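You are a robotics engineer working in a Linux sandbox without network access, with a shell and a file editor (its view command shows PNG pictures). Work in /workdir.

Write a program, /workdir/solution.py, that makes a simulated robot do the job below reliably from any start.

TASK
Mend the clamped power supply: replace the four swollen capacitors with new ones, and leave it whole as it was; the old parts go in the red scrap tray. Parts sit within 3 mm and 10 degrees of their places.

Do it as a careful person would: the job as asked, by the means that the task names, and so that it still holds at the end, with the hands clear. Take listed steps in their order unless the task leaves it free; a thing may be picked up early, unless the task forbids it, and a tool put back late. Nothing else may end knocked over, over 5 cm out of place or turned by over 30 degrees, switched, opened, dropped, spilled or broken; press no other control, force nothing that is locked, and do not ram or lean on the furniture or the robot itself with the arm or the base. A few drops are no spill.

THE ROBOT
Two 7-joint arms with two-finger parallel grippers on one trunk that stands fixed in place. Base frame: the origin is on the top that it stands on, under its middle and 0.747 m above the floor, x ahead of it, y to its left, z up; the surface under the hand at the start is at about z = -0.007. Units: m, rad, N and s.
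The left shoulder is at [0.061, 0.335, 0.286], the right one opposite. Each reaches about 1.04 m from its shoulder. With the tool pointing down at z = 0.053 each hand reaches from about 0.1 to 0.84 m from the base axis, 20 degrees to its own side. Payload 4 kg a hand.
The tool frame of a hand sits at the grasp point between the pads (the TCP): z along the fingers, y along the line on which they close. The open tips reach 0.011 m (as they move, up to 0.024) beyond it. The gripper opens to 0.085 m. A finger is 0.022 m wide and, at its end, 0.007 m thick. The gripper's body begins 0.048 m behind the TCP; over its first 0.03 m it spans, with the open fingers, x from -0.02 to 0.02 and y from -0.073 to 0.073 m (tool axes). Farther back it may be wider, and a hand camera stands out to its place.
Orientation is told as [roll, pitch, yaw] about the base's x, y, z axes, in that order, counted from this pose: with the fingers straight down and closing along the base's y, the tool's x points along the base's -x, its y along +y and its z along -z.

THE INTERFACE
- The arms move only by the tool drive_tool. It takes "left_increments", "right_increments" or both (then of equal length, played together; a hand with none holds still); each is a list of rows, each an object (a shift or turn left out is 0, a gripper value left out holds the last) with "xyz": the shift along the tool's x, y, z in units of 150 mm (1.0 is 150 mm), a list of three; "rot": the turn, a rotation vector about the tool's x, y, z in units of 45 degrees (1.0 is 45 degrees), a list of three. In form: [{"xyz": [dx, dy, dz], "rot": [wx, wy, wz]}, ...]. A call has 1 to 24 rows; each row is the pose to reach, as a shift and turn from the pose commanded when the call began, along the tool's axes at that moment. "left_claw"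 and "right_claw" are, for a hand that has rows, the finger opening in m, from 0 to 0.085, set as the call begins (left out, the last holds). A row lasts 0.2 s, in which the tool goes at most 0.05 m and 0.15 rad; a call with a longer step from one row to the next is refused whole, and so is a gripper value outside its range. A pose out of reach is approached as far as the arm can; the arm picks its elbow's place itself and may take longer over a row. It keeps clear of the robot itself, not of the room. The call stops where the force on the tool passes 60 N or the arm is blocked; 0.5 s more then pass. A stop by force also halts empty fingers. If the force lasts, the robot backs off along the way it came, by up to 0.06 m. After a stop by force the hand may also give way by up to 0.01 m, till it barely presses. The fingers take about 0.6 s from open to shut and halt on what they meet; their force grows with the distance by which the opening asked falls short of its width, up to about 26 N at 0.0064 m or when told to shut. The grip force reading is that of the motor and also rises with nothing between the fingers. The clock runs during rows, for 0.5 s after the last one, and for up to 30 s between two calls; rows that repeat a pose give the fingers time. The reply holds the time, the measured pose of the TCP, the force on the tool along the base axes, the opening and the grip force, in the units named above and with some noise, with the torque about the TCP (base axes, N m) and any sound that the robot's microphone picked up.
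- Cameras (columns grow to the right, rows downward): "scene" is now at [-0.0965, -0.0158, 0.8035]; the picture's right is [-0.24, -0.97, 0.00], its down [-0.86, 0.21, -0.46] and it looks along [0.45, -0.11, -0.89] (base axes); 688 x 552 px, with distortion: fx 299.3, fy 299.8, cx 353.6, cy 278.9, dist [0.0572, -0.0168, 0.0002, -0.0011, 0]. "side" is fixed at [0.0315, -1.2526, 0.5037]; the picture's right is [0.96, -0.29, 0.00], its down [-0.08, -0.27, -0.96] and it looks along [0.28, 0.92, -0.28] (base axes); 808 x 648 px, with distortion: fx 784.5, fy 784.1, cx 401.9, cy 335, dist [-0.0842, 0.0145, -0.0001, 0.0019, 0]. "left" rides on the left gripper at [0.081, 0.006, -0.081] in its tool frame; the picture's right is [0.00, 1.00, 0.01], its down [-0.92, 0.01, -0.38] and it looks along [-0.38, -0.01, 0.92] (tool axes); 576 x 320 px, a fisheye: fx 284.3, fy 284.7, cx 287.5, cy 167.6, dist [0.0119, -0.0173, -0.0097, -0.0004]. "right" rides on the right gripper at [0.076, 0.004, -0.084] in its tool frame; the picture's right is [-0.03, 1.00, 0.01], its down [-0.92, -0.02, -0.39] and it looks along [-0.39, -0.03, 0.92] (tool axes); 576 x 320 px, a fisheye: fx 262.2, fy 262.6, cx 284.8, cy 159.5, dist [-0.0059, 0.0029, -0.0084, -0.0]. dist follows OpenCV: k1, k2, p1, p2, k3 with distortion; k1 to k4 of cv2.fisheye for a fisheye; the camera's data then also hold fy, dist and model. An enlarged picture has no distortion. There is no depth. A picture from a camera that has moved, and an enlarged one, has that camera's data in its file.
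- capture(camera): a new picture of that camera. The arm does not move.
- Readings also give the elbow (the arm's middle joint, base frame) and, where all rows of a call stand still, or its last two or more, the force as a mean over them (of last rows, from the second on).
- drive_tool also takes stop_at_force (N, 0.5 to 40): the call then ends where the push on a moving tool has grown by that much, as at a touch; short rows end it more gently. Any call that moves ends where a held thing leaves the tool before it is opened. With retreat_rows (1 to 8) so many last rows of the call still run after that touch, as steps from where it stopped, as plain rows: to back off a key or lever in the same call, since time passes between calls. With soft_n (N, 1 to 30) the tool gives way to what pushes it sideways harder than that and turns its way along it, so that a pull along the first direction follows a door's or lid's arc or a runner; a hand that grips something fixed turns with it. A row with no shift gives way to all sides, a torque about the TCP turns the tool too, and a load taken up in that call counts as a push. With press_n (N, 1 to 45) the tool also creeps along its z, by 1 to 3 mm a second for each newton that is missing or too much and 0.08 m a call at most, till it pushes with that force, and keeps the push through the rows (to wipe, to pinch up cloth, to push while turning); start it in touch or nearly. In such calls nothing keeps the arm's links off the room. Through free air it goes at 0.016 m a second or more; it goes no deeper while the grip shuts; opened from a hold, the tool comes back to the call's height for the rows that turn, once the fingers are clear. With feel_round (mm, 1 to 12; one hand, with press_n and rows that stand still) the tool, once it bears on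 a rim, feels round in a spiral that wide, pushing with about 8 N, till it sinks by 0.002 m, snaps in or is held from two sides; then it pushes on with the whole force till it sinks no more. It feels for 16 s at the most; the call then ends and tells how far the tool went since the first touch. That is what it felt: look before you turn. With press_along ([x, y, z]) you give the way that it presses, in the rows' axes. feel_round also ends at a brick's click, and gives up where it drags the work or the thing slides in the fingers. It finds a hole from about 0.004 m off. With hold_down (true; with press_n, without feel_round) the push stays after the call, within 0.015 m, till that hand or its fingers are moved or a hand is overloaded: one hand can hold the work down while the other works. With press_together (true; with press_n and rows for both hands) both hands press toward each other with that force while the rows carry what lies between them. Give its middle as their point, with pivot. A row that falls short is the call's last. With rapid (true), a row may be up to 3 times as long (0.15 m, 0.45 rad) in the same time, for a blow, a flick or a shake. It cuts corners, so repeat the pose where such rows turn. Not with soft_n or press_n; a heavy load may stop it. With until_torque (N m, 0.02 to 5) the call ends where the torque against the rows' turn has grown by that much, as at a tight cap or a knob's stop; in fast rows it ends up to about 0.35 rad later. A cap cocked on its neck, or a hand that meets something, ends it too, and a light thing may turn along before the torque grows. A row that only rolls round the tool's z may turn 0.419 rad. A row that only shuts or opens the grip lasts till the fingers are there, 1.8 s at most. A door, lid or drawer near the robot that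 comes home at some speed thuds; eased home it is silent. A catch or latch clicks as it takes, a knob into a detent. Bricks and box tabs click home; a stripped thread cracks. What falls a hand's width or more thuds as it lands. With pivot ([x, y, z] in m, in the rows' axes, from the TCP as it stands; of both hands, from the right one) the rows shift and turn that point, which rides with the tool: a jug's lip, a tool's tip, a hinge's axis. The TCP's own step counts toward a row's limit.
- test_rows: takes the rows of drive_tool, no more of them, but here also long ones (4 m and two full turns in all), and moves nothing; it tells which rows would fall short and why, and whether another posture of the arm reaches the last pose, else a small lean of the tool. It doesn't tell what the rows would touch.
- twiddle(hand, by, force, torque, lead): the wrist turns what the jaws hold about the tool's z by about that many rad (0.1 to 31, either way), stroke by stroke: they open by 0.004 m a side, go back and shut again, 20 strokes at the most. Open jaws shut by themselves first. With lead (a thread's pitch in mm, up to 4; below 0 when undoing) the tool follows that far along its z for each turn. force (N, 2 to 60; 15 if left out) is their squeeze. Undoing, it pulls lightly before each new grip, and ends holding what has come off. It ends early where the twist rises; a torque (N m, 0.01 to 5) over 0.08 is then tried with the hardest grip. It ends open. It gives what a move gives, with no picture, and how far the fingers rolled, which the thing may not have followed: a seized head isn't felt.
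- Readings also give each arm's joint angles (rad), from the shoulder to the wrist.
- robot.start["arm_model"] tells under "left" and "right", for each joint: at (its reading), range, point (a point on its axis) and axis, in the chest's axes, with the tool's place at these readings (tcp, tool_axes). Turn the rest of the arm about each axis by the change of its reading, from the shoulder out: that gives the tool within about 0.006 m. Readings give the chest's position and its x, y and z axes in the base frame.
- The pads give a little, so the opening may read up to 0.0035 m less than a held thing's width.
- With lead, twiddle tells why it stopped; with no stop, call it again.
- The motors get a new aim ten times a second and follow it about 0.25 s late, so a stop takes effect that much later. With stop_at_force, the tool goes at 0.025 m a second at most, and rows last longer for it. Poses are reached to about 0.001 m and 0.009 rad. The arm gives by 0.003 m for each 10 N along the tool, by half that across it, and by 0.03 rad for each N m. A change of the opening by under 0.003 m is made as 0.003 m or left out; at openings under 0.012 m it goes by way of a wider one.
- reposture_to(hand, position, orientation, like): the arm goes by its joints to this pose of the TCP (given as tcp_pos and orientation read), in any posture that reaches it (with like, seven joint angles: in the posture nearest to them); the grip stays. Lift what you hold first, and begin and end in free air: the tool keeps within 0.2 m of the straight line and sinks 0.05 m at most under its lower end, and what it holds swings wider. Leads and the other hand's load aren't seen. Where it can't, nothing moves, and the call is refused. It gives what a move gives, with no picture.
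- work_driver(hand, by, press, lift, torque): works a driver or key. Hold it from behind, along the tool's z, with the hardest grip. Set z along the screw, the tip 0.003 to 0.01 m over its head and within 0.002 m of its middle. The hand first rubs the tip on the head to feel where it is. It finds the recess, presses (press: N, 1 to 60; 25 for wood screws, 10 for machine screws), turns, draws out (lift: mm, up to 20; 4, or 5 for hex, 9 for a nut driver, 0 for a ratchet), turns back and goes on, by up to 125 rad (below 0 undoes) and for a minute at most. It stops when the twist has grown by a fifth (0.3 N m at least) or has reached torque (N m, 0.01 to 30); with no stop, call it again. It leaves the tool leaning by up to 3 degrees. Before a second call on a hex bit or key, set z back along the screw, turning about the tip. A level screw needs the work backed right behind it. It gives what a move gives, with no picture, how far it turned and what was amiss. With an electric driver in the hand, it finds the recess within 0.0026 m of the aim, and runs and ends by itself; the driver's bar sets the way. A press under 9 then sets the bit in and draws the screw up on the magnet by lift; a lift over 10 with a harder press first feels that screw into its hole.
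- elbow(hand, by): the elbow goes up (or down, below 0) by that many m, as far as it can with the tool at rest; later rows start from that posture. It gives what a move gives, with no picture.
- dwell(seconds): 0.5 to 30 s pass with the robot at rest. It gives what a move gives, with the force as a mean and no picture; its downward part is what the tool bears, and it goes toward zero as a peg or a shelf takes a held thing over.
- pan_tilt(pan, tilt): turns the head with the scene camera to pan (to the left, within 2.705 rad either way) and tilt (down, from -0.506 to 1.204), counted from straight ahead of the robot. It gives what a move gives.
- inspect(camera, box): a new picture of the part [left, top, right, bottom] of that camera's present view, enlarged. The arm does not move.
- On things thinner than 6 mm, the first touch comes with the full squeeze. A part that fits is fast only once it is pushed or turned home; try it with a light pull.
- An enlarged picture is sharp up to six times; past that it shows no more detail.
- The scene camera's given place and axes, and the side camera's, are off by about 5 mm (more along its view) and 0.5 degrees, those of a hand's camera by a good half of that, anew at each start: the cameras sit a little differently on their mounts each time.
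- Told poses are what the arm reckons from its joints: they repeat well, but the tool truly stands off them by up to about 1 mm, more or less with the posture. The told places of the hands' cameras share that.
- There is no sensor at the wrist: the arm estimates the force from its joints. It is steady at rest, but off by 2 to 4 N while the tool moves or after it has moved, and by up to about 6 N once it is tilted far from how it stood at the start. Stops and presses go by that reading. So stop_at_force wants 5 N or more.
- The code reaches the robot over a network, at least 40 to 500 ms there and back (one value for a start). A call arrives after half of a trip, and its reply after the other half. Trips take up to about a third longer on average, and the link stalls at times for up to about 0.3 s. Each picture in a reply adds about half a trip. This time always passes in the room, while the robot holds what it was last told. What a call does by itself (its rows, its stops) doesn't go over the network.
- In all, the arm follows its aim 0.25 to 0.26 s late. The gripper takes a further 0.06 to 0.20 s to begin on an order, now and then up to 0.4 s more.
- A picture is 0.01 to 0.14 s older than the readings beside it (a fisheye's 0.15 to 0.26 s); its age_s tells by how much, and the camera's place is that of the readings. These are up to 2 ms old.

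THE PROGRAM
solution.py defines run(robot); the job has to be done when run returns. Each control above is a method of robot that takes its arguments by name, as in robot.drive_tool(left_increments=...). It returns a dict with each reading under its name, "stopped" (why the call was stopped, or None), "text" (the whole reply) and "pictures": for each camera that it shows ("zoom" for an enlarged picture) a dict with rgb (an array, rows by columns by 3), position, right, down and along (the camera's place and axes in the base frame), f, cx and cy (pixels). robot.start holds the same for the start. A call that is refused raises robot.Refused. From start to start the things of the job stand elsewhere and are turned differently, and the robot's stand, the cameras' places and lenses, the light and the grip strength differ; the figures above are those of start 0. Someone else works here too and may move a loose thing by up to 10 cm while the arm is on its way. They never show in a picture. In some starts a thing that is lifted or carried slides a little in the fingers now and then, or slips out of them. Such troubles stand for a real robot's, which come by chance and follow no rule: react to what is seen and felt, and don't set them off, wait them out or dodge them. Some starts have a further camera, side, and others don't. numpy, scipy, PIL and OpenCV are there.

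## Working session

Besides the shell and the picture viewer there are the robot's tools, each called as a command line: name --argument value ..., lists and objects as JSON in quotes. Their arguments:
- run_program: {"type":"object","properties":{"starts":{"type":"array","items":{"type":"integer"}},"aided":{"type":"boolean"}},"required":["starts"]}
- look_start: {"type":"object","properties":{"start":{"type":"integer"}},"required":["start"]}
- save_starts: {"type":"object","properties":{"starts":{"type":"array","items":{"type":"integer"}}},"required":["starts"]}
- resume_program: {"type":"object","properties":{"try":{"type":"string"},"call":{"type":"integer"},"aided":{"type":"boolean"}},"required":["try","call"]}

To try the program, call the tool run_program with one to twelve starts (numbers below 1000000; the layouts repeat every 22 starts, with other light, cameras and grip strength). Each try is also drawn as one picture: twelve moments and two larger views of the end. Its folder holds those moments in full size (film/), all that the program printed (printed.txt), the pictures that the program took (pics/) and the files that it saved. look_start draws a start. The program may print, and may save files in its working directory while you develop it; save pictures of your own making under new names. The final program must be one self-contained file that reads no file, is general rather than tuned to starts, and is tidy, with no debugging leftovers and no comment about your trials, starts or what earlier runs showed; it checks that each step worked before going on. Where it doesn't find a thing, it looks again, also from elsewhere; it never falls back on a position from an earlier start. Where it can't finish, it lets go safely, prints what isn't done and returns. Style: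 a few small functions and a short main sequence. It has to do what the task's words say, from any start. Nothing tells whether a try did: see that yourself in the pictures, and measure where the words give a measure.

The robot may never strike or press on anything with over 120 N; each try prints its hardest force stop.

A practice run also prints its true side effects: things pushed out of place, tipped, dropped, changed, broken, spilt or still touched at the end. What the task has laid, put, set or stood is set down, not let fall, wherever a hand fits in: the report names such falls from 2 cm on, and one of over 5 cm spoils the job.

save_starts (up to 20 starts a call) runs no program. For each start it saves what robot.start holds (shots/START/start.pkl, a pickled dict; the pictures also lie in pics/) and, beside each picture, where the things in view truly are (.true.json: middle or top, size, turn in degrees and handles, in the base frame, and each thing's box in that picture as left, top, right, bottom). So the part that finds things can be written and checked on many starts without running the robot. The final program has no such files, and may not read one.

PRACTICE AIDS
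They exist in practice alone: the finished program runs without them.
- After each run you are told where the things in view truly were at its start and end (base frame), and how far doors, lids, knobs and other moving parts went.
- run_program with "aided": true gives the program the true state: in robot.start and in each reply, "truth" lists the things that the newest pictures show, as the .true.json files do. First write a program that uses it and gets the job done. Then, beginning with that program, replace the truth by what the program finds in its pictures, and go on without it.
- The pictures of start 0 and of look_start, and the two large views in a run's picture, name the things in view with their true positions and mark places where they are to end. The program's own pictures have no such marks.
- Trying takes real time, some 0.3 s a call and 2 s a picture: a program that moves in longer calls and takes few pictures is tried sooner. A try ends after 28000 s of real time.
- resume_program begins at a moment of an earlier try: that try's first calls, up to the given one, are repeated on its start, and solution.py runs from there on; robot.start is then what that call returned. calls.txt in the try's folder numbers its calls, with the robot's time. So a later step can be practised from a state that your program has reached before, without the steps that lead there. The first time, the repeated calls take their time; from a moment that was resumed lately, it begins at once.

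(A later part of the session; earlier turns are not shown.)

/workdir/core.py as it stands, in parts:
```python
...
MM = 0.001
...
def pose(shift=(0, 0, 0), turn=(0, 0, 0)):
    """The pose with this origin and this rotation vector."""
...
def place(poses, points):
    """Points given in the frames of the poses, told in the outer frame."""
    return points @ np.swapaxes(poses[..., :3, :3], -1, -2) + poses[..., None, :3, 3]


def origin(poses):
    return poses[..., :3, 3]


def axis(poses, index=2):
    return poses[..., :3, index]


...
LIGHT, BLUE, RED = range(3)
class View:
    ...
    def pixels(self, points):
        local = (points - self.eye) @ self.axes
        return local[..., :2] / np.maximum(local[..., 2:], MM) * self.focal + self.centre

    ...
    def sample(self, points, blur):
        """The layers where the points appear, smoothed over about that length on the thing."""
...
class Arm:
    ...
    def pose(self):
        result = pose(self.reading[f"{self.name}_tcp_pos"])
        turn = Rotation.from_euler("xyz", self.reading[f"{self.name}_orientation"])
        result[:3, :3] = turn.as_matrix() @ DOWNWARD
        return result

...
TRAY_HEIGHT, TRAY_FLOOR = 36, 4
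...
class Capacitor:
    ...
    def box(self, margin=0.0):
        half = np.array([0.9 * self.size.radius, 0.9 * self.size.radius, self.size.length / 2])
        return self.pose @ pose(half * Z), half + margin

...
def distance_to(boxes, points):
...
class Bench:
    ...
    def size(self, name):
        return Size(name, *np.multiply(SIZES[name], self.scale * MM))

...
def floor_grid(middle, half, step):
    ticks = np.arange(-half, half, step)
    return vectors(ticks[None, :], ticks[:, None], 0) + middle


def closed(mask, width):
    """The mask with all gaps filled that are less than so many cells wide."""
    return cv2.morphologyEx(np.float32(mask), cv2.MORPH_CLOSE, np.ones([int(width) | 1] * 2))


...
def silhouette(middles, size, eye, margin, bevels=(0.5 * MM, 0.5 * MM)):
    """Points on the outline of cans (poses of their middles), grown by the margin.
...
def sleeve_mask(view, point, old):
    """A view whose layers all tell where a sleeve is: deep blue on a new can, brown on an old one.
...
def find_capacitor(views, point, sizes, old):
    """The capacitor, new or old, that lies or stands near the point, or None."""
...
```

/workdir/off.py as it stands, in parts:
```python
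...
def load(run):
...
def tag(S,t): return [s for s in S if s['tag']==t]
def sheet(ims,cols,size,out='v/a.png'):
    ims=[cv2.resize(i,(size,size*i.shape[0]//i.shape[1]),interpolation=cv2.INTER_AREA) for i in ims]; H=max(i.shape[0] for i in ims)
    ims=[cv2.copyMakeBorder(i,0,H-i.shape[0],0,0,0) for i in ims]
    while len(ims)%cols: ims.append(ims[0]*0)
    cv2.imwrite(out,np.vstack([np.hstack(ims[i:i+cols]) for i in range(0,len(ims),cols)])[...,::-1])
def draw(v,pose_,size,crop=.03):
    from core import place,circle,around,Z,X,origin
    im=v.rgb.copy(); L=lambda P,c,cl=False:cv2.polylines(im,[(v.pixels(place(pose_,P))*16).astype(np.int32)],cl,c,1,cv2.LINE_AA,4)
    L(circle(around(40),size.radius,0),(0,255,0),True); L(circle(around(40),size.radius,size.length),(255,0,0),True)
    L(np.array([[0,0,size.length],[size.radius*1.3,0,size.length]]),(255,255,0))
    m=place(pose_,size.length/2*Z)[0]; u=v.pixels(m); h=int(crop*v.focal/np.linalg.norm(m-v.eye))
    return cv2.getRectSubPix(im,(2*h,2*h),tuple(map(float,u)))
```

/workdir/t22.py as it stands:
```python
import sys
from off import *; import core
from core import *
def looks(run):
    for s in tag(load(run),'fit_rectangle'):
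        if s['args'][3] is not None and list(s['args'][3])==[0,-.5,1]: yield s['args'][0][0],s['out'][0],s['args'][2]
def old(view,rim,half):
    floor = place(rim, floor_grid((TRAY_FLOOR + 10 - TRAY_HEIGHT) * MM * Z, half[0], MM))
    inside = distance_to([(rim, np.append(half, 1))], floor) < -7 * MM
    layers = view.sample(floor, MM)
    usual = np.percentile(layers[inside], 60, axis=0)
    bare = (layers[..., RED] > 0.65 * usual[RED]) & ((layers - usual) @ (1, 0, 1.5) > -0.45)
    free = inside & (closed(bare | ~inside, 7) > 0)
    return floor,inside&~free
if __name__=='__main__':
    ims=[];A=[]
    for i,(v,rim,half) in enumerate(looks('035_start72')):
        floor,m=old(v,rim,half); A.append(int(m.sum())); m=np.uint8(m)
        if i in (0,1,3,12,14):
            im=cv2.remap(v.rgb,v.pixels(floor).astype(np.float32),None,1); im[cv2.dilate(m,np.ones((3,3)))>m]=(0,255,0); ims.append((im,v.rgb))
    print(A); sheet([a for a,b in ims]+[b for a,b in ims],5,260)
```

View /workdir/v/a.png

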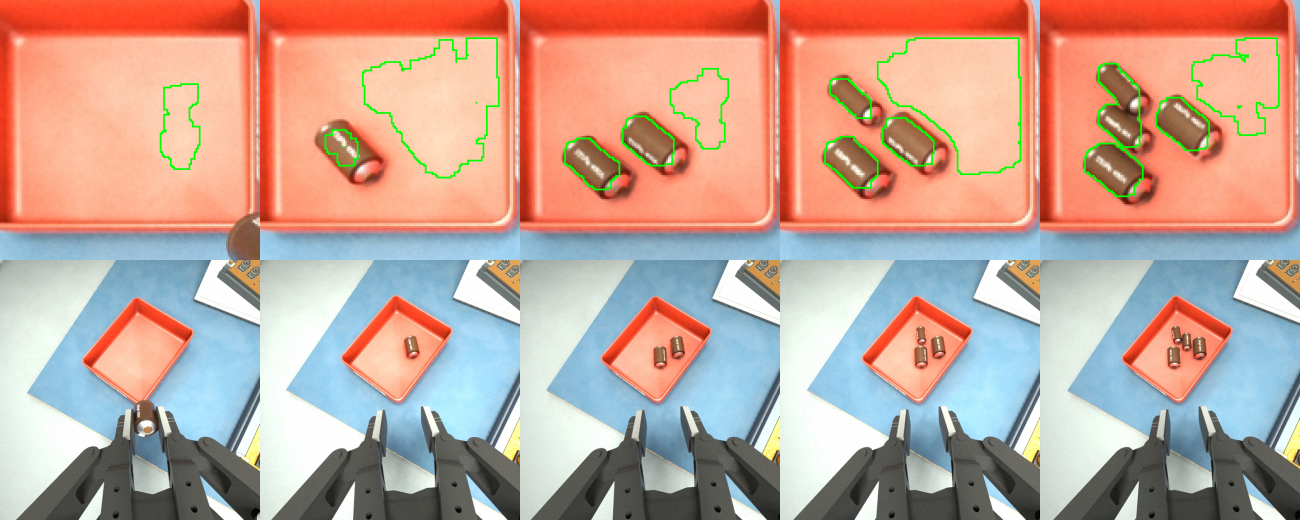

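```bash
cd /workdir && cat > t23.py <<'E'
from t22 import *
D={}
for d in sorted(glob.glob('runs/02[1-9]_start*')+glob.glob('runs/0[3-9]?_start*')):
    if not os.path.exists(d+'/store.pkl'): continue
    try: ls=list(looks(d[5:]))
    except Exception as e: print(d,e); continue
    R=[]
    for v,rim,half in ls:
        floor = place(rim, floor_grid((TRAY_FLOOR + 10 - TRAY_HEIGHT) * MM * Z, half[0], MM))
        inside = distance_to([(rim, np.append(half, 1))], floor) < -7 * MM
        R.append((v.sample(floor,MM),inside,cv2.remap(v.rgb,v.pixels(floor).astype(np.float32),None,1)))
    if R: D[d[5:]]=R
pickle.dump(D,open('data/trays.pkl','wb')); print(len(D))
E
python t23.py; cat > t24.py <<'E'
from off import *
from core import *
D=pickle.load(open('data/trays.pkl','rb'))
def mask(layers,inside):
    glow=layers@(1,-1/3,0.5)
    dull=layers[...,RED]<max(0.7*np.percentile(layers[inside][:,RED],60),0.55)
    bare=~((glow<np.percentile(glow[inside],60)-0.3)&dull)
    return inside&~(closed(~(closed(~bare&inside,5)>0)|~inside,7)>0)
ims=[]
for k,R in D.items():
    A=[int(mask(l,i).sum()) for l,i,_ in R]
    l,i,im=R[-1]; m=np.uint8(mask(l,i)); im=im.copy(); im[cv2.dilate(m,np.ones((3,3)))>m]=(0,255,0); ims.append(im)
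    d=np.diff(A)
    if len(A)!=8: 
        if k[:3] not in('023','024'): print(k,A)
    elif A[0]>30 or abs(d[1::2]).max()>90 or d[0:4:2].min()<500 or d[4::2].min()<280 or d.max()>1150: print(k,A[0],d)
sheet(ims,14,100)
E
python t24.py
```

```text
76
021_start25 0 [619  -2 556 -14 196 -92 385]
021_start27 [0, 3016, 2984, 3042, 2993, 3023, 3090, 2965, 2988, 3000, 3007, 3056, 3116, 3082, 3102, 3099, 3081, 3093, 3056, 3014, 3025, 3105, 2990, 2982]
021_start38 0 [526  22   5   5  93 -73 273]
022_start28 0 [627   0 664   5 401 -15  53]
022_start38 0 [543   1  18  -2 312 -55 408]
022_start42 0 [ 660    5    9  -13  482 -191  539]
022_start43 0 [535   4 487   4 297 -25 391]
025_start46 0 [ 734    7  656   20  185  -19 -180]
029_start70 0 [623   2 140  21 464  -6 432]
029_start73 0 [753 -26 660  -5 196 -27 475]
029_start75 0 [642   6 680  12 270 -65 434]
029_start76 0 [406  22 444   1 278  -5 698]
029_start78 0 [449  -5 482 -23  67  46 301]
035_start188 0 [682 -22 597  20 223 -25 239]
035_start66 0 [545   4 455  -4 395  19 353]
035_start72 [0, 469, 482, 1060, 1064, 1048, 1065, 1061, 1046, 1056, 1037, 1055, 1376, 1457, 1936, 1835, 1829, 1930, 1923, 1839, 1951, 1937]
035_start77 0 [476   4 483  -2 117  27 360]
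```

View /workdir/v/a.png

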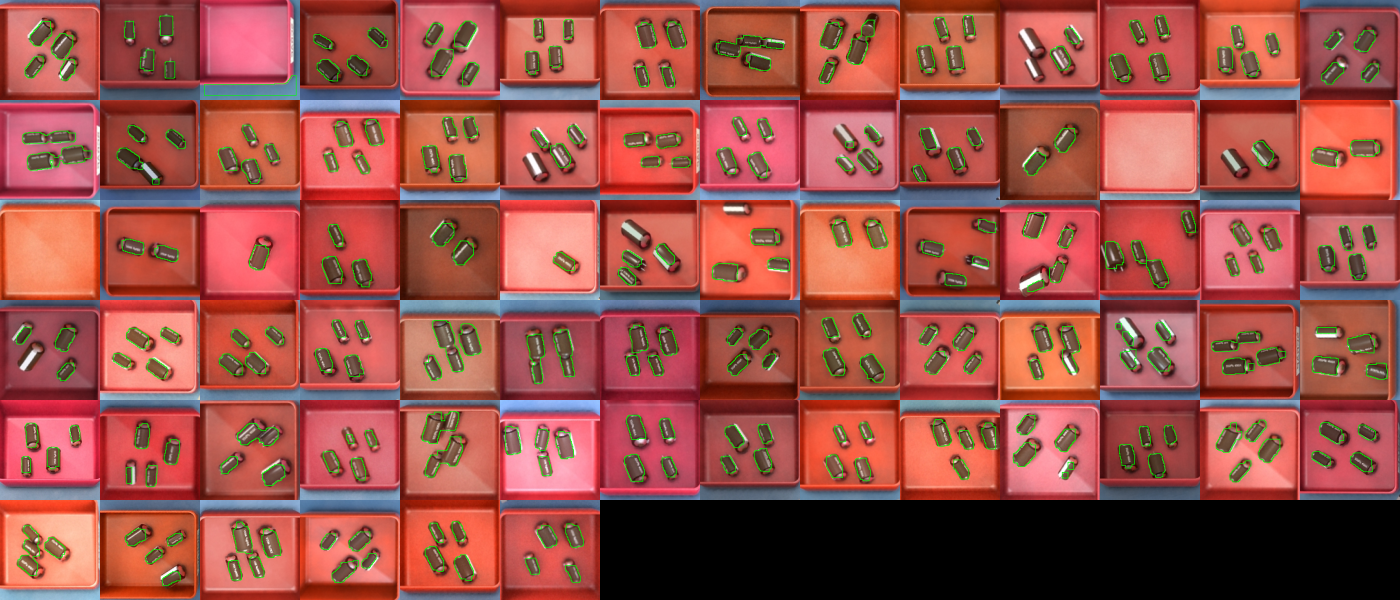

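```bash
cd /workdir && python - <<'E'
s=open('t24.py').read()
a=s.index('def mask'); b=s.index('ims=[]')
s=s[:a]+'''def mask(layers,inside):
    usual = np.percentile(layers[inside], 60, axis=0)
    darker = np.maximum((usual - layers) @ (1, -1/3, 1/2), 0)
    bare = layers[..., RED] / usual[RED] - 0.8*darker > 0.4
    return inside&~(closed(bare|~inside,5)>0)
'''+s[b:]
open('t24.py','w').write(s)
E
python t24.py; grep -E "^<< (spot_new|find_cap|plan_pick)|SETB" runs/035_start189/log.txt | tr -s ' ' | cut -c1-150 | grep -v "spot_new_parts ()" | uniq -c | sed -n '1,6p;15,34p'; echo ...; grep -E "^<< (spot_new|find_cap|plan_pick)|SETB" runs/035_start189/log.txt | tr -s ' ' | cut -c1-150 | tail -4; cat t7.py
```

```text
021_start27 [0, 3959, 3950, 3986, 3943, 3981, 4039, 3919, 3983, 3812, 3893, 3969, 4024, 4007, 4044, 4017, 4047, 4031, 3984, 3989, 3978, 4016, 3968, 3946]
025_start47 0 [405 -16 617  -8 451 -21 552]
029_start74 0 [ 731  -58  898 -130  577 -182  503]
029_start81 0 [502  16 679 112 194 -35 685]
035_start189 0 [ 742  -81  787  -40  424 -186  654]
035_start72 [0, 84, 0, 516, 829, 0, 844, 0, 0, 274, 30, 171, 323, 785, 1572, 310, 202, 1540, 726, 234, 1522, 1392]
      1 << spot_new_parts ([ 390. -366.8 7.4], [ 235.3 -383.5 6.1], [ 189.4 -149.6 18.1], [ 319.1 -295.6 18.1])
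      1 << find_capacitor <large [ 397.7 -371. 9.4] z[-100 2 -3] x[-1 56 83]>
      1 << find_capacitor <large [ 212.6 -379.1 10.6] z[ 97 -22 -6] x[ 9 13 99]>
      1 << find_capacitor <small [ 172. -145.8 17.9] z[ 94 -34 1] x[20 56 80]>
      1 << find_capacitor None
      1 << plan_pick (-2.055, aside, right, [ 384.6 -376.7 25.3] z[ 3 0 -100] x[ 2 100 0], 0.046)
      1 << spot_new_parts ([ 189.4 -149.6 18.1], [ 319.5 -295.8 18.1])
      1 << find_capacitor None
      1 << plan_pick (-0.208, foot, left, [ 171. -145.3 36.2] z[ 0 -1 -100] x[ 94 -34 1], 0.026)
      1 << spot_new_parts ([ 319.6 -296.2 18.1])
      1 << find_capacitor None
      1 << spot_new_parts ([ 296.8 -305.8 18.1], [230.9 -61.5 44.1])
      2 << find_capacitor None
      1 << spot_new_parts ([ 312.1 -303.2 18.1])
      1 << find_capacitor None
      1 << spot_new_parts ([379.5 -34.3 44.1], [320.5 -37.7 44.1], [261.8 -41.7 44.1], [ 243.7 -224.6 44.1], [231.4 -46.7 44.1])
      5 << find_capacitor None
      1 << spot_new_parts ([271.9 -43.5 44.1], [ 308.9 -281.5 18.1], [344.4 -39.5 44.1], [403.7 -36.5 44.1], [232.7 -47. 44.1], [ 304.6 -251.3 18.1])
      6 << find_capacitor None
      1 << spot_new_parts ([ 238. -133.8 44.1])
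      1 << find_capacitor None
      1 << spot_new_parts ([ 409.2 -118.4 44.1], [ 315.2 -312.7 18.1], [ 328.5 -356.7 9.6])
      3 << find_capacitor None
      1 SETBACK no new small capacitor is to be found
      1 << spot_new_parts ([ 319.5 -296.3 18.1])
      1 << find_capacitor None
...
<< find_capacitor None
<< spot_new_parts ([ 299.9 -305.2 18.1])
<< find_capacitor <small [ 307.9 -294.9 26.2] z[-3 14 99] x[ 42 90 -11]>
<< plan_pick (-0.377, top, left, [ 306.6 -289.8 62.3] z[ 3 -14 -99] x[-42 -90 11], 0.026)
import sys
from off import *; import core
ims=[]
for a in sys.argv[1:]:
    r,st,i=a.split(':'); s=tag(load(f'{r}_start{st}'),'find_capacitor')[int(i)]
    views,point,sizes,old=s['args']; can=core.find_capacitor(*s['args'])
    for v in views:
        if can: ims.append(draw(v,can.pose,can.size,.035))
        else: ims.append(cv2.resize(v.rgb,(400,400)))
    for v in views:
        m=core.sleeve_mask(v,point,old); m.rgb=np.uint8(m.layers*255)
        ims.append(draw(m,can.pose,can.size,.035) if can else cv2.resize(m.rgb,(400,400)))
sheet(ims,6,220)
```

```bash
cd /workdir && python - <<'E'
s=open('t24.py').read()
a=s.index('def mask'); b=s.index('ims=[]')
s=s[:a]+'''def mask(layers,inside):
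    usual = np.percentile(layers[inside], 60, axis=0)
    dark = (usual - layers) @ (1, -1/3, 1/2) > 0.3
    bare = layers[..., RED] > np.where(dark, max(0.7*usual[RED],0.55), 0.6*usual[RED]-0.12)
    return inside&~(closed(bare|~inside,5)>0)
'''+s[b:]
open('t24.py','w').write(s)
E
python t24.py; cat > t25.py <<'E'
import sys
from off import *; import core
from core import *
ims=[]
f=core.fit_can; last=[]
def spy(*a,**k): o=f(*a,**k); last.append((o[1],o[0],a[3])); return o
core.fit_can=spy
for a in sys.argv[1:]:
    r,st,i=a.split(':'); s=tag(load(f'{r}_start{st}'),'find_capacitor')[int(i)]; last.clear()
    views,point,sizes,old=s['args']; res=core.find_capacitor(*s['args']); sc,mid,size=max(last,key=itemgetter(0)); P=mid@pose(-size.length/2*Z)
    sleeve = [view.sample(silhouette(mid[None], size, view.eye, -4 * MM), MM) for view in views]
    print(a,bool(res),round(sc,2),size.name,origin(mid)*1e3,axis(mid),np.percentile(np.array(sleeve)[..., BLUE], (50,80,95))*100)
    for v in views: ims.append(draw(v,P,size,.035))
    for v in views:
        m=core.sleeve_mask(v,point,old); m.rgb=np.uint8(m.layers*255); ims.append(draw(m,P,size,.035))
sheet(ims,6,200)
E
python t25.py 035:189:3 029:167:3
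```

```text
021_start27 [0, 3931, 3901, 3954, 3871, 3961, 4034, 3872, 3932, 3815, 3862, 3976, 4019, 4010, 4035, 4010, 4007, 4005, 3920, 3965, 3955, 4012, 3918, 3897]
029_start74 0 [ 515  -17  642 -123  445 -124  402]
029_start78 0 [441  17 474 -15 247   5 271]
029_start81 0 [521 -24 746  56 255 -71 690]
035_start188 0 [620   3 607  24 268  -4 323]
035_start72 [0, 303, 313, 926, 1024, 853, 1043, 866, 887, 909, 818, 906, 1231, 1350, 1786, 1460, 1430, 1706, 1537, 1523, 1754, 1664]
035_start77 0 [488   2 519 -12 302   1 372]
035:189:3 False 1.81 small [ 307.5 -290.8   36.5] [-0. -0.  1.] [ 4.  28.2 60.1]
029:167:3 True 1.79 small [ 307.7 -292.1   35.8] [0. 0. 1.] [26.4 51.  69.7]
```

View /workdir/v/a.png

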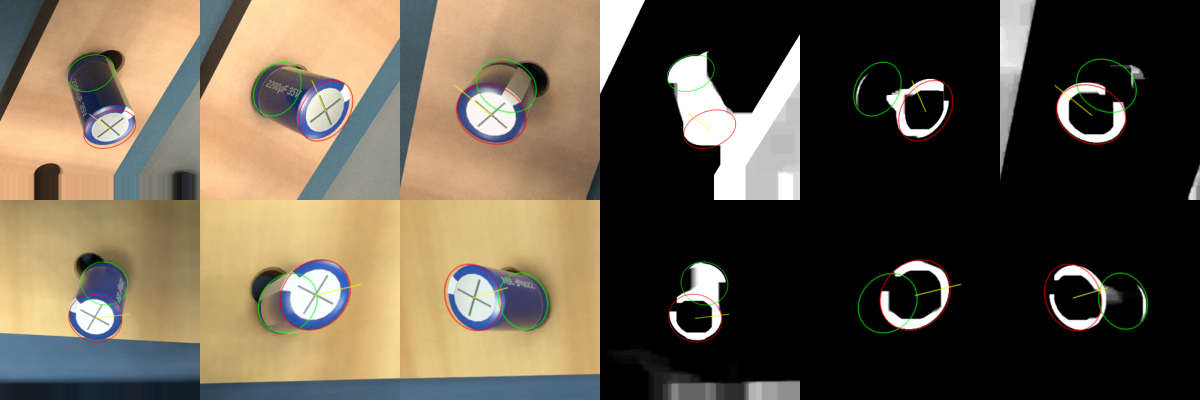

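```bash
cd /workdir && sed -i 's/max(0.7\*usual\[RED\],0.55)/max(0.7*usual[RED],0.65)/' t24.py && python t24.py | grep -v start27; cat > t26.py <<'E'
import sys
from off import *; import core
from core import *
f=core.fit_can; last=[]
def spy(*a,**k): o=f(*a,**k); last.append((o[1],o[0],a[3])); return o
core.fit_can=spy
R=[]
for d in sorted(glob.glob('runs/02[2-9]_start*')+glob.glob('runs/0[3-9]?_start*'))[int(sys.argv[1])::2]:
    if not os.path.exists(d+'/store.pkl'): continue
    n=0
    for i,s in enumerate(tag(load(d[5:]),'find_capacitor')):
        views,point,sizes,old=s['args']; can=s['out']
        if can: sc,mid,size,kind=2,can.box()[0],can.size,'old' if old else 'new'
        else:
            n+=1
            if n>(14 if '189' in d else 3): continue
            last.clear(); core.find_capacitor(*s['args']); sc,mid,size=max(last,key=itemgetter(0)); kind='none-'+('old' if old else 'new')
        B=np.array([[view.sample(silhouette(mid[None], size, view.eye, -m * MM), .5*MM)[0,:,BLUE] for view in views] for m in (1.5,4)])
        R.append((kind,d[5:],i,sc,origin(mid),B))
pickle.dump(R,open(f'data/blue{sys.argv[1]}.pkl','wb'))
E
export OMP_NUM_THREADS=1 OPENBLAS_NUM_THREADS=1; (python t26.py 0 & python t26.py 1; wait); cat > t27.py <<'E'
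from off import *
R=sum((pickle.load(open(f'data/blue{i}.pkl','rb')) for i in (0,1)),[])
for kind,rev in (('new',0),('old',1),('none-new',1),('none-old',0)):
    L=sorted(((np.percentile(r[5],90),r) for r in R if r[0]==kind and r[3]>1.1),key=lambda a:a[0],reverse=bool(rev))
    print(kind,len(L),' | '.join(f'{b:.2f} {r[1].replace("_start",":")}:{r[2]} s{r[3]:.1f}'+(f' {(r[4]*1e3).round()}' if kind=='none-new' else '') for b,r in L[:12 if kind=='none-new' else 6]))
E
python t27.py
```

```text
029_start70 0 [ 889    6  806   -8  596 -116  520]
035_start72 [0, 422, 450, 1046, 1179, 989, 1196, 991, 997, 1039, 946, 1017, 1390, 1547, 2035, 1603, 1623, 2007, 1711, 1652, 2029, 1960]
new 330 0.56 022:35:3 s2.0 | 0.58 025:57:5 s2.0 | 0.61 035:189:102 s2.0 | 0.62 025:63:1 s2.0 | 0.62 025:63:3 s2.0 | 0.62 025:65:3 s2.0
old 10 0.15 024:51:0 s2.0 | 0.13 024:51:1 s2.0 | 0.08 024:55:0 s2.0 | -0.00 024:61:0 s2.0 | -0.14 024:58:0 s2.0 | -0.14 024:54:1 s2.0
none-new 17 0.75 025:45:6 s1.2 [463. -47.  62.] | 0.57 035:189:7 s1.6 [ 308. -292.   37.] | 0.57 035:189:9 s1.6 [ 307. -292.   36.] | 0.54 035:189:3 s1.8 [ 308. -291.   36.] | 0.53 035:189:18 s1.3 [ 308. -293.   43.] | 0.53 035:189:11 s1.7 [ 307. -291.   36.] | 0.52 035:189:5 s1.6 [ 309. -292.   37.] | 0.52 025:57:3 s1.7 [ 308. -291.   36.] | 0.48 035:189:8 s1.8 [ 308. -292.   36.] | 0.14 025:45:7 s1.2 [355. -62.  48.] | -0.02 025:50:5 s1.3 [ 405. -101.   47.] | -0.05 025:65:6 s1.3 [319.  20.  38.]
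none-old 3 -0.08 024:44:2 s2.1 | -0.08 024:44:1 s2.0 | -0.07 024:44:0 s2.0
```

```bash
cd /workdir && wc -l src/*.py && cat src/f_work.py
```

```text
  154 src/a_base.py
  158 src/b_arm.py
  278 src/c_bench.py
  190 src/d_parts.py
  222 src/e_cell.py
  496 src/f_work.py
 1498 total
# ---------------------------------------------------------------- handling

# Tool poses in which a can that is held by its top is so aslant that it lies down at the origin.
LAYING = downward((0, 0, 0), [0], 24) @ pose((0.024, 0, 0), 0.7 * Y) @ pose(-0.037 * Z)
TRAY_LOOKOUT = pose((-0.08, 0, -0.11))
ATTEMPTS = 8


def check_hold(arm, across=False):
    """Makes sure that the hand holds its load, and, if asked, that it does so across the can."""
    if not arm.holding or across and abs(arm.opening - 2 * arm.load.size.radius + MM) > 3.5 * MM:
        raise Setback(f"the {arm.name} hand doesn't hold the capacitor")


def top_grips(can, yaws, depth):
    """Tool poses that take the can along its axis, with the tips so far down from its top."""
    return can.pose @ frame((can.size.length - depth + TIP) * Z, circle(yaws), -Z)


def grasp(arm, can, target, opening, across=True):
    """Closes in along the fingers, feeling for anything in the way, and grips."""
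    arm.move(backed(target, 0.028)[0], claw=opening, rest=1)
    arm.move(target, step=4 * MM, stop_at_force=8)
    try:
        if norm(origin(arm.pose - target)) > 3 * MM:
            raise Setback("something is in the fingers' way")
        arm.grip(0)
        arm.load = can.moved(inv(arm.aim))
        check_hold(arm, across)
    except Setback:
        arm.grip(opening)
        arm.move(backed(target, 0.03)[0])
        raise


def draw_out(arm, distance):
    """Draws what the hand holds back along the fingers, twisting it to and fro if it sticks."""
    for _ in range(5):
        start = arm.aim
        if arm.move(backed(start, 0.012)[0], step=3 * MM, rest=1) or not arm.holding:
            break
        for twist in (0.25, -0.25, 0.25, -0.25, 0.25, -0.25, 0):
            here = frame(origin(arm.pose), axis(start, 0), axis(start))
            arm.move(here @ pose(-2 * MM * Z, twist * Z))
    arm.move(backed(arm.aim, distance - 0.012)[0], step=0.015, rest=1)
    check_hold(arm)


def set_down(arm, ground):
    """Lowers what the hand holds till it touches, lets go and draws the hand back."""
    def height():
        return arm.load.moved(arm.pose).lowest() - ground

    arm.shift(-max(height() - 0.035, 0) * Z)
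    for _ in range(3):
        arm.shift(-(height() + 0.012) * Z, step=3 * MM, stop_at_force=6)
        if height() < 8 * MM:
            break
    arm.grip(arm.opening + 12 * MM)
    arm.move(backed(arm.aim, 0.015)[0], step=5 * MM)
    arm.shift(0.06 * Z)


def lay_aside(cell, arm):
    """Lays the capacitor in the hand down on its side on a clear part of the mat."""
    spot = cell.free_spot()
    tools = downward(spot + 0.022 * Z, (0, 0.3, 0.6, 0.8, 1)) @ pose(-arm.load.point(0.5))
    courses = np.stack([pose(0.06 * Z) @ tools, tools], axis=1)
    _, index, _ = cell.choose(courses, arm.opening + 12 * MM, [arm], wanted=4 * MM,
                              bonus=-5 * np.maximum(np.abs(axis(tools @ arm.load.pose)[:, 2]), 0.3))
    cell.travel(arm, courses[index, 0])
    set_down(arm, spot[2])
    return spot + 0.01 * Z


def novelty(cell, tools):
    """Below zero for grips that are like those which were tried before."""
    marks = np.array([TIP * Z, 0.02 * Y + TIP * Z, -0.02 * Z])
    gaps = [norm(place(tools - tried, marks), axis=-1).mean(axis=-1) for tried in cell.tried_grips]
    return -1.5 * sum(np.exp(-(gap / 0.008) ** 2) for gap in gaps)


def plan_scrapping(cell):
    """The arm that suits all the seats and the tray best, and its way of laying a can down."""
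    seats = np.stack([top_grips(seat, around(12), 0) for seat in cell.seated], axis=1)
    tools = pose(origin(cell.bench.tray[0]) + 0.02 * Z) @ LAYING
    plans = [cell.choose(np.stack([tools @ TRAY_LOOKOUT, tools], axis=1), 0.04, [arm],
                         bonus=np.median(cell.comfort(arm, seats))) for arm in cell.arms]
    arm, index, _ = max(plans, key=itemgetter(2))
    return arm, LAYING[index]


def hover_over(cell, seat, arms):
    """Brings a hand over the seated can; gives the arm, and the pose and opening to grip it."""
    opening = 2 * seat.size.radius + 13 * MM
    courses = backed(top_grips(seat, around(24), 17 * MM), 0.06, 0)
    arm, index, _ = cell.choose(courses, opening, arms, seat, 4 * MM, novelty(cell, courses[:, 1]))
    cell.travel(arm, courses[index, 0])
    cell.tried_grips.append(courses[index, 1])
    return arm, courses[index, 1], opening


def pull_out(cell, seat, arms):
    """Pulls the capacitor straight out of its seat."""
    arm, target, opening = hover_over(cell, seat, arms)
    grasp(arm, seat, target, opening)
    try:
        draw_out(arm, 0.06)
    finally:
        if arm.holding or "pop" in arm.sounds:
            cell.seated.remove(seat)


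def look_at_tray(cell, arm):
    """Brings the hand up to the tray, wherever that stands now, and gives a view of it."""
    for _ in range(4):
        rim, half = cell.bench.tray
        cell.travel(arm, pose(origin(rim) + 0.02 * Z) @ cell.laying @ TRAY_LOOKOUT)
        arm.move(arm.aim)
        view = arm.look(origin(rim), 0.16)
        seen, _, contrast = fit_rectangle([view], rim, half, TRAY_COLOUR, (0.02, 0.02, 0, 0.15, 0),
                                          (20 * MM, 7 * MM, 2 * MM))
        found = contrast > 0.25
        cell.bench.tray = seen if found else find_tray(cell.head_views(1), cell.bench)[0], half
        if found and norm(origin(seen - rim)) < 0.025:
            return view
    raise Setback("the scrap tray is not to be found")


def look_in_tray(cell, arm):
    """Spots just over the tray's floor, the free room round each, and the area that is taken."""
    view = look_at_tray(cell, arm)
    rim, half = cell.bench.tray
    floor = place(rim, floor_grid((TRAY_FLOOR + 10 - TRAY_HEIGHT) * MM * Z, half[0], MM))
    inside = distance_to([(rim, np.append(half, 1))], floor) < -7 * MM
    layers = view.sample(floor, MM)
    usual = np.percentile(layers[inside], 60, axis=0)
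    bare = (layers[..., RED] > 0.65 * usual[RED]) & ((layers - usual) @ (1, 0, 1.5) > -0.45)
    free = inside & (closed(bare | ~inside, 7) > 0)
    room = cv2.distanceTransform(np.uint8(free), cv2.DIST_L2, 5) * MM
    return floor[free][::7], room[free][::7], np.sum(inside & ~free) * MM ** 2


def tray_has_more(cell, arm, size):
    """Whether the tray holds a capacitor more than it did."""
    *_, area = look_in_tray(cell, arm)
    more = area > cell.scrap_area + 2 * size.radius ** 2
    cell.scrap_area = area if more else cell.scrap_area
    return more


def scrap(cell, arm, size):
    """Lays the old capacitor in the hand down on a free part of the tray's floor."""
    spots, room, _ = look_in_tray(cell, arm)
    tools = pose(spots) @ cell.laying
    _, index, _ = cell.choose(tools[:, None], arm.opening + 12 * MM, [arm], wanted=5 * MM,
                              bonus=200 * np.minimum(room, 0.03))
    check_hold(arm)
    arm.move(pose(0.05 * Z) @ tools[index])
    check_hold(arm)
    set_down(arm, spots[index, 2] - 0.01)
    if not tray_has_more(cell, arm, size):
        raise Setback("the old capacitor is not in the tray")


@dataclass
class Pick:
    """A way to take a loose capacitor up."""
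    merit: float
    kind: str
    arm: Arm
    can: Capacitor
    target: np.ndarray
    opening: float


def side_grips(can, heights, inset=0.0, pitches=(0,)):
    """Tool poses that grip the can across, with a point of the pads on its axis at these heights.

    That point lies behind the tips, as far as the ground under the can allows, and off their
    middle by the inset toward the can's top.
    """
    height, roll, pitch, flip = combinations(heights, around(36), pitches, (0, np.pi))
    level = frame(origin(can.pose), Z + 0.01 * X, axis(can.pose))
    on_axis = level @ pose(vectors(0, 0, height), vectors(0, 0, roll)) @ frame(0, Z, -X)
    on_axis = on_axis @ pose(turn=vectors(0, pitch, 0))
    dip = np.abs(on_axis[:, 2, :2]) @ (0.011, can.size.radius + 0.012)
    depth = np.clip(can.size.radius - dip - 2 * MM, 4 * MM, 0.6 * can.size.radius)
    return on_axis @ pose(vectors(-inset * np.cos(pitch), 0, depth - TIP), vectors(0, 0, flip))


def end_grips(can):
    """Tool poses that grip the can between its top and the tips of its pins."""
    across = side_grips(can, [(can.size.length - can.size.pin_length) / 2])
    offset, yaw = combinations(np.linspace(-6, 6, 5) * MM, np.pi / 2 + np.array([-0.15, 0, 0.15]))
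    return np.vstack(across[:, None] @ pose(vectors(0, offset, 0), vectors(0, 0, yaw)))


def plan_pick(cell, can, fitters, pickers):
    """The best way for one of the picking arms to take the can up.

    Taken by the "top" it can be fitted at once, by the "foot" it can be passed on to one of the
    fitting hands; otherwise it has to be laid "aside" and taken anew.
    """
    length, width = can.size.length, 2 * can.size.radius
    givers = [cell.other(arm) for arm in fitters]
    pitches = (-1.2, -0.8, -0.4, -0.15, 0, 0.15, 0.4, 0.8, 1.2)
    anywhere = side_grips(can, np.linspace(-0.1, 1.1, 5) * length, 0, pitches)
    kinds = [("top", 0.3, fitters, top_grips(can, around(24), TOP_DEPTH), width),
             ("foot", 0.4, givers, side_grips(can, [5 * MM], 6 * MM, (0, 0.2, 0.4)), width),
             ("aside", -1.0, pickers, anywhere, width),
             ("aside", -1.7, pickers, end_grips(can), length + can.size.pin_length)]
    picks = []
    for (kind, worth, arms, tools, span), play in product(kinds, (9 * MM, 5 * MM)):
        tools, arms = tools[lean_of(tools) < 0.75], [arm for arm in arms if arm in pickers]
        if len(tools) and arms:
            off_middle = norm(place(tools, 0.017 * Z)[:, 0] - can.point(0.5), axis=1)
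            firmness = -25 * off_middle - 2 * lean_of(tools)
            bonus = worth + 200 * (play - 9 * MM) + firmness + novelty(cell, tools)
            arm, index, merit = cell.choose(backed(tools, 0.07, 0.03, 0.012, 0), span + play,
                                            arms, can, 4 * MM, bonus)
            picks.append(Pick(merit, kind, arm, can, tools[index], span + play))
    return max(picks, key=attrgetter("merit"))


def find_new_parts(cell, size):
    """The loose new capacitors of this size; the hands search where the head sees none."""
    def listed_with(points):
        for point in points:
            if not any(can.is_at(point) for can in cell.loose):
                examine(cell, point, [cell.bench.size(name) for name in SIZES])
        return [can for can in cell.loose if can.size == size and not can.old]

    spotted = spot_new_parts(cell.head_views(2), cell.bench, cell.seated)
    cell.loose = [can for can in cell.loose if any(map(can.is_at, spotted))]
    if cans := listed_with(spotted):
        return cans
    cell.loose.clear()
    for views in cell.sweep():
        if cans := listed_with(spot_new_parts(views, cell.bench, cell.seated)):
            return cans
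    raise Setback(f"no new {size.name} capacitor is to be found")


def examine(cell, point, sizes, old=False):
    """Looks closely for a loose capacitor at the point, and lists it if there is one."""
    try:
        views = cell.close_views(point)
    except Setback:
        return None
    can = find_capacitor(views, point, sizes, old)
    if not can or any(seat.is_at(can.point(0.5), 0.01) for seat in cell.seated):
        return None
    cell.loose = [known for known in cell.loose if not known.is_at(can.point(0.5), 0.012)] + [can]
    return can


def pick_up(cell, pick, seat):
    """Brings the hand over the can, looks whether it still lies there, and lifts it."""
    arm = pick.arm
    cell.travel(arm, backed(pick.target, 0.07)[0])
    arm.grip(0.06)
    cell.loose.remove(pick.can)
    offset = drift(arm.look(pick.can.point(0.5), 0.04), pick.can)
    if offset is None:
        raise Setback("the capacitor no longer lies where it did")
    can = pick.can.moved(pose(offset))
    cell.tried_grips.append(pick.target)
    if pick.kind == "top" and not can.old:
        take_by_top(arm, can, seat)
    else:
        grasp(arm, can, pose(offset) @ pick.target, pick.opening, across=pick.kind != "aside")
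    draw_out(arm, 0.09)
    cell.tried_grips.pop()


def pick_up_stray(cell, arm, seat):
    """Finds the seat's old capacitor, which has got out of the hand, and picks it up."""
    for point in spot_old_parts(cell.first_views, cell.head_views(2), cell.bench):
        if can := examine(cell, point, [seat.size], old=True):
            return pick_up(cell, plan_pick(cell, can, cell.arms, [arm]), seat)
    raise Setback("the old capacitor that got away is not to be found")


def pick_up_new(cell, seat):
    """Gets a new capacitor for the seat into a hand, by its top; gives that arm."""
    uprights = backed(top_grips(seat, around(12), TOP_DEPTH), 0, 0.06)
    fitters = [arm for arm in cell.arms if np.median(cell.comfort(arm, uprights)) > -0.8]
    cans = find_new_parts(cell, seat.size)
    for _ in range(4):
        picks = [plan_pick(cell, can, fitters or cell.arms, cell.arms) for can in cans]
        pick = max(picks, key=attrgetter("merit"))
        pick_up(cell, pick, seat)
        if pick.kind != "aside":
            return pick.arm if pick.kind == "top" else hand_over(cell, pick.arm, seat)
        cans = [examine(cell, lay_aside(cell, pick.arm), [seat.size])]
        if not cans[0]:
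            raise Setback("the new capacitor is not where it was laid")
    raise Setback("the new capacitor can't be taken by its foot")


def clear_takes(giver):
    """Grips on the top of the giver's can, in its tool's frame, that keep the two hands apart."""
    takes = top_grips(giver.load, around(12), TOP_DEPTH)
    mine, theirs = hand_spheres(giver.opening), hand_spheres(giver.opening + 0.016)
    mine, theirs = mine[mine[:, 3] > 9 * MM], theirs[theirs[:, 3] > 9 * MM]
    middles = place(takes[:, None] @ pose(turn=np.outer((-0.4, 0, 0.4), Z)), theirs[:, :3])
    gaps = norm(middles[..., None, :] - mine[:, :3], axis=-1) - mine[:, 3] - theirs[:, 3:]
    gaps = gaps.min(axis=(1, 2, 3))
    return takes[gaps >= min(gaps.max(), 0.012)]


def plan_meeting(cell, giver):
    """Poses of the two tools in which the free hand has the can's top between its fingers."""
    taker, held, apart = cell.other(giver), giver.load, lean_of(giver.load.pose)
    x, y, z, heading, share = combinations((0.32, 0.38, 0.44), (-0.05, 0.03, 0.11, 0.19),
                                           (0.07, 0.11, 0.17), (-0.4, 0, 0.4), (0.35, 0.5, 0.65))
    across = circle(heading + np.sign(taker.shoulder[1]) * np.pi / 2)
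    can_axes, fingers = (np.sin(tilt)[:, None] * across + np.cos(tilt)[:, None] * Z
                         for tilt in (apart * (1 - share), np.pi - apart * share))
    tops = frame(vectors(x, y, z + origin(cell.bench.mat)[2]), fingers + 0.05 * X, can_axes)
    gives = tops[:, None] @ inv(frame(held.point(1), Z + 0.05 * X, axis(held.pose)))
    takes = gives @ clear_takes(giver)
    merit = -4 * z[:, None] - 0.1 * giver.turn_to(gives)
    for arm, courses in ((giver, backed(gives, 0.07, 0)), (taker, backed(takes, 0.06, 0))):
        room = clearance(cell.obstacles(), courses, 0.045)
        merit = merit + 3 * shortfall(room, 0.03) + cell.comfort(arm, courses, 0.4)
    meeting, grip = np.unravel_index(merit.argmax(), merit.shape)
    return gives[meeting, 0], takes[meeting, grip]


def look_at_top(arm, can):
    """The new can ahead of the hand as views from two sides show it, with its stripe."""
    start, views = arm.aim, []
    for side in (0.025, -0.025):
        arm.move(start @ pose((-0.02, side, 0)), rest=2, claw=0.06)
        views.append(arm.look(can.point(0.7), 0.035))
    seen, score = fit_top(views, can, 3 * MM, 0.03)
    seen, clearness = find_stripe(views, seen)
    if score < 0.45 or clearness < 0.1:
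        raise Setback("the capacitor's top and stripe are not to be seen")
    return seen


def take_by_top(arm, can, seat):
    """Grips the can ahead by its top, so that the wrist can turn its stripe to the seat's mark."""
    seen, opening = look_at_top(arm, can), 2 * can.size.radius + 14 * MM
    facing = axis(arm.aim, 0) @ seen.pose[:3, :3]
    turns = np.array([0, 0.2, -0.2, 0.4, -0.4])
    yaws = np.arctan2(facing[1], facing[0]) + turns
    wrist_room = arm.limits[1, 6] - np.abs(arm.joints_for(top_grips(seat, yaws, TOP_DEPTH))[:, 6])
    target = top_grips(seen, yaws[np.minimum(wrist_room, 0.3).argmax()], TOP_DEPTH)
    arm.move(backed(target, 0.04)[0], claw=opening)
    grasp(arm, seen, target, opening)


def hand_over(cell, giver, seat):
    """Passes the can to the other hand; gives that arm."""
    taker = cell.other(giver)
    give, take = plan_meeting(cell, giver)
    cell.travel(giver, give)
    check_hold(giver, across=True)
    taker.grip(0.06)
    cell.travel(taker, backed(take, 0.06)[0], alone=False)
    take_by_top(taker, giver.load.moved(giver.pose), seat)
    giver.grip(giver.opening + 12 * MM)
    giver.move(backed(give, 0.07)[0])
    return taker


def measure_load(arm):
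    """Finds, with the hand's camera, how the can now sits in the fingers."""
    check_hold(arm, across=True)
    can = arm.load.moved(arm.pose)
    can, score = fit_top([arm.look(can.point(0.5), 0.03)], can, 2.5 * MM, 0.1)
    if score < 0.6:
        raise Setback("the capacitor sits askew in the fingers")
    arm.load = can.moved(inv(arm.pose))


def measure_seat(cell, arm, seat):
    """Brings the can over the seat and gives the seat's pose as the hand's camera shows it."""
    hover, views = pose(0.06 * Z) @ seat.pose @ inv(arm.load.pose), []
    cell.travel(arm, hover)
    for side in (0.03, -0.03):
        arm.move(hover @ pose((-0.005, side, 0)), rest=2)
        views.append(arm.look(origin(seat.pose), 0.03))
    seen, contrast = fit_seat(views, seat)
    if contrast < 0.2:
        raise Setback("the empty seat is not to be seen")
    return seen


def set_on_holes(arm, seat):
    """Lowers the can, stripe to the mark, till its pins touch; gives the tool's pose for home."""
    for height in (0.035, 0.012):
        arm.move(pose(height * Z) @ seat.pose @ inv(arm.load.pose), step=0.012, rest=2)
        measure_load(arm)
    home = seat.pose @ inv(arm.load.pose)
    arm.move(pose(9 * MM * Z) @ home, step=3 * MM, rest=1)
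    arm.shift(origin(home - arm.pose) * [1, 1, 0], rest=1)
    arm.shift(-0.011 * Z, step=MM, stop_at_force=6)
    return home


def press_home(arm, seat):
    """Gets the can's pins into the seat's holes, presses till it snaps in, and lets go."""
    def press(force, **options):
        if "snap" not in arm.sounds:
            down = (-arm.aim[2, :3]).tolist()
            arm.move(arm.aim, rest=6, press_n=force, press_along=down, **options)

    def in_holes():
        *aside, above = origin(arm.pose - home)
        return norm(aside) < 4 * MM and -3 * MM < above < 0.7 * seat.size.pin_length

    for _ in range(4):
        home = set_on_holes(arm, seat)
        press(10)
        if not in_holes():
            press(15, feel_round=2.5)
        for force in (16, 22, 30):
            if in_holes():
                press(force)
        if "snap" in arm.sounds:
            arm.grip(arm.opening + 12 * MM)
            arm.move(backed(arm.aim, 0.06)[0], step=0.012)
            return
        draw_out(arm, 0.02)
    raise Setback("the capacitor doesn't snap into its seat")


# ---------------------------------------------------------------- the job

def remove_old(cell, name):
    """Takes the swollen capacitor, from its seat or from where it has got to, into the tray."""
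    seat = cell.seats[name]
    if not cell.scrapper:
        cell.scrapper, cell.laying = plan_scrapping(cell)
    if seat in cell.seated:
        pull_out(cell, seat, [cell.scrapper])
    elif tray_has_more(cell, cell.scrapper, seat.size):
        return
    else:
        pick_up_stray(cell, cell.scrapper, seat)
    scrap(cell, cell.scrapper, seat.size)


def fit_new(cell, name):
    """Fits a new capacitor, and looks that it stands in the seat with its stripe to the mark."""
    seat, arms = cell.seats[name], cell.arms
    if seat not in cell.seated:
        arm = pick_up_new(cell, seat)
        seat.pose, arms = measure_seat(cell, arm, seat), [arm]
        press_home(arm, seat)
        cell.seated.append(seat)
    can = look_at_top(hover_over(cell, seat, arms)[0], seat)
    turn = rotation_vector(inv(seat.pose) @ can.pose)[2]
    if norm((can.point(1) - seat.point(1))[:2]) > 3 * MM or abs(turn) > np.radians(10):
        pull_out(cell, seat, arms)
        raise Setback("the new capacitor doesn't sit as it should")


def let_go(cell):
    """Draws the hands back from the work, lays down on the mat what they hold, and parks them."""
    for arm in sorted(cell.arms, key=attrgetter("holding")):
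        with suppress(Setback, cell.robot.Refused):
            if not arm.parked:
                arm.move(backed(arm.aim, 0.04)[0])
            if arm.holding:
                lay_aside(cell, arm)
            cell.park(arm)


def persist(cell, step):
    """Tries a step again and again, from cleared hands; the last setback is passed on."""
    for _ in range(ATTEMPTS - 1):
        with suppress(Setback, cell.robot.Refused):
            return step(cell)
        let_go(cell)
    return step(cell)


def run(robot):
    cell = Cell(robot)
    to_do = {"find the power supply and the tray": survey}
    to_do.update({f"scrap the swollen {name}": partial(remove_old, name=name) for name in SEATS})
    to_do.update({f"fit a new {name}": partial(fit_new, name=name) for name in SEATS})
    try:
        for task in list(to_do):
            persist(cell, to_do[task])
            del to_do[task]
    except (Setback, robot.Refused) as setback:
        print(f"Not done ({setback}): {'; '.join(to_do)}.")
    finally:
        let_go(cell)
```

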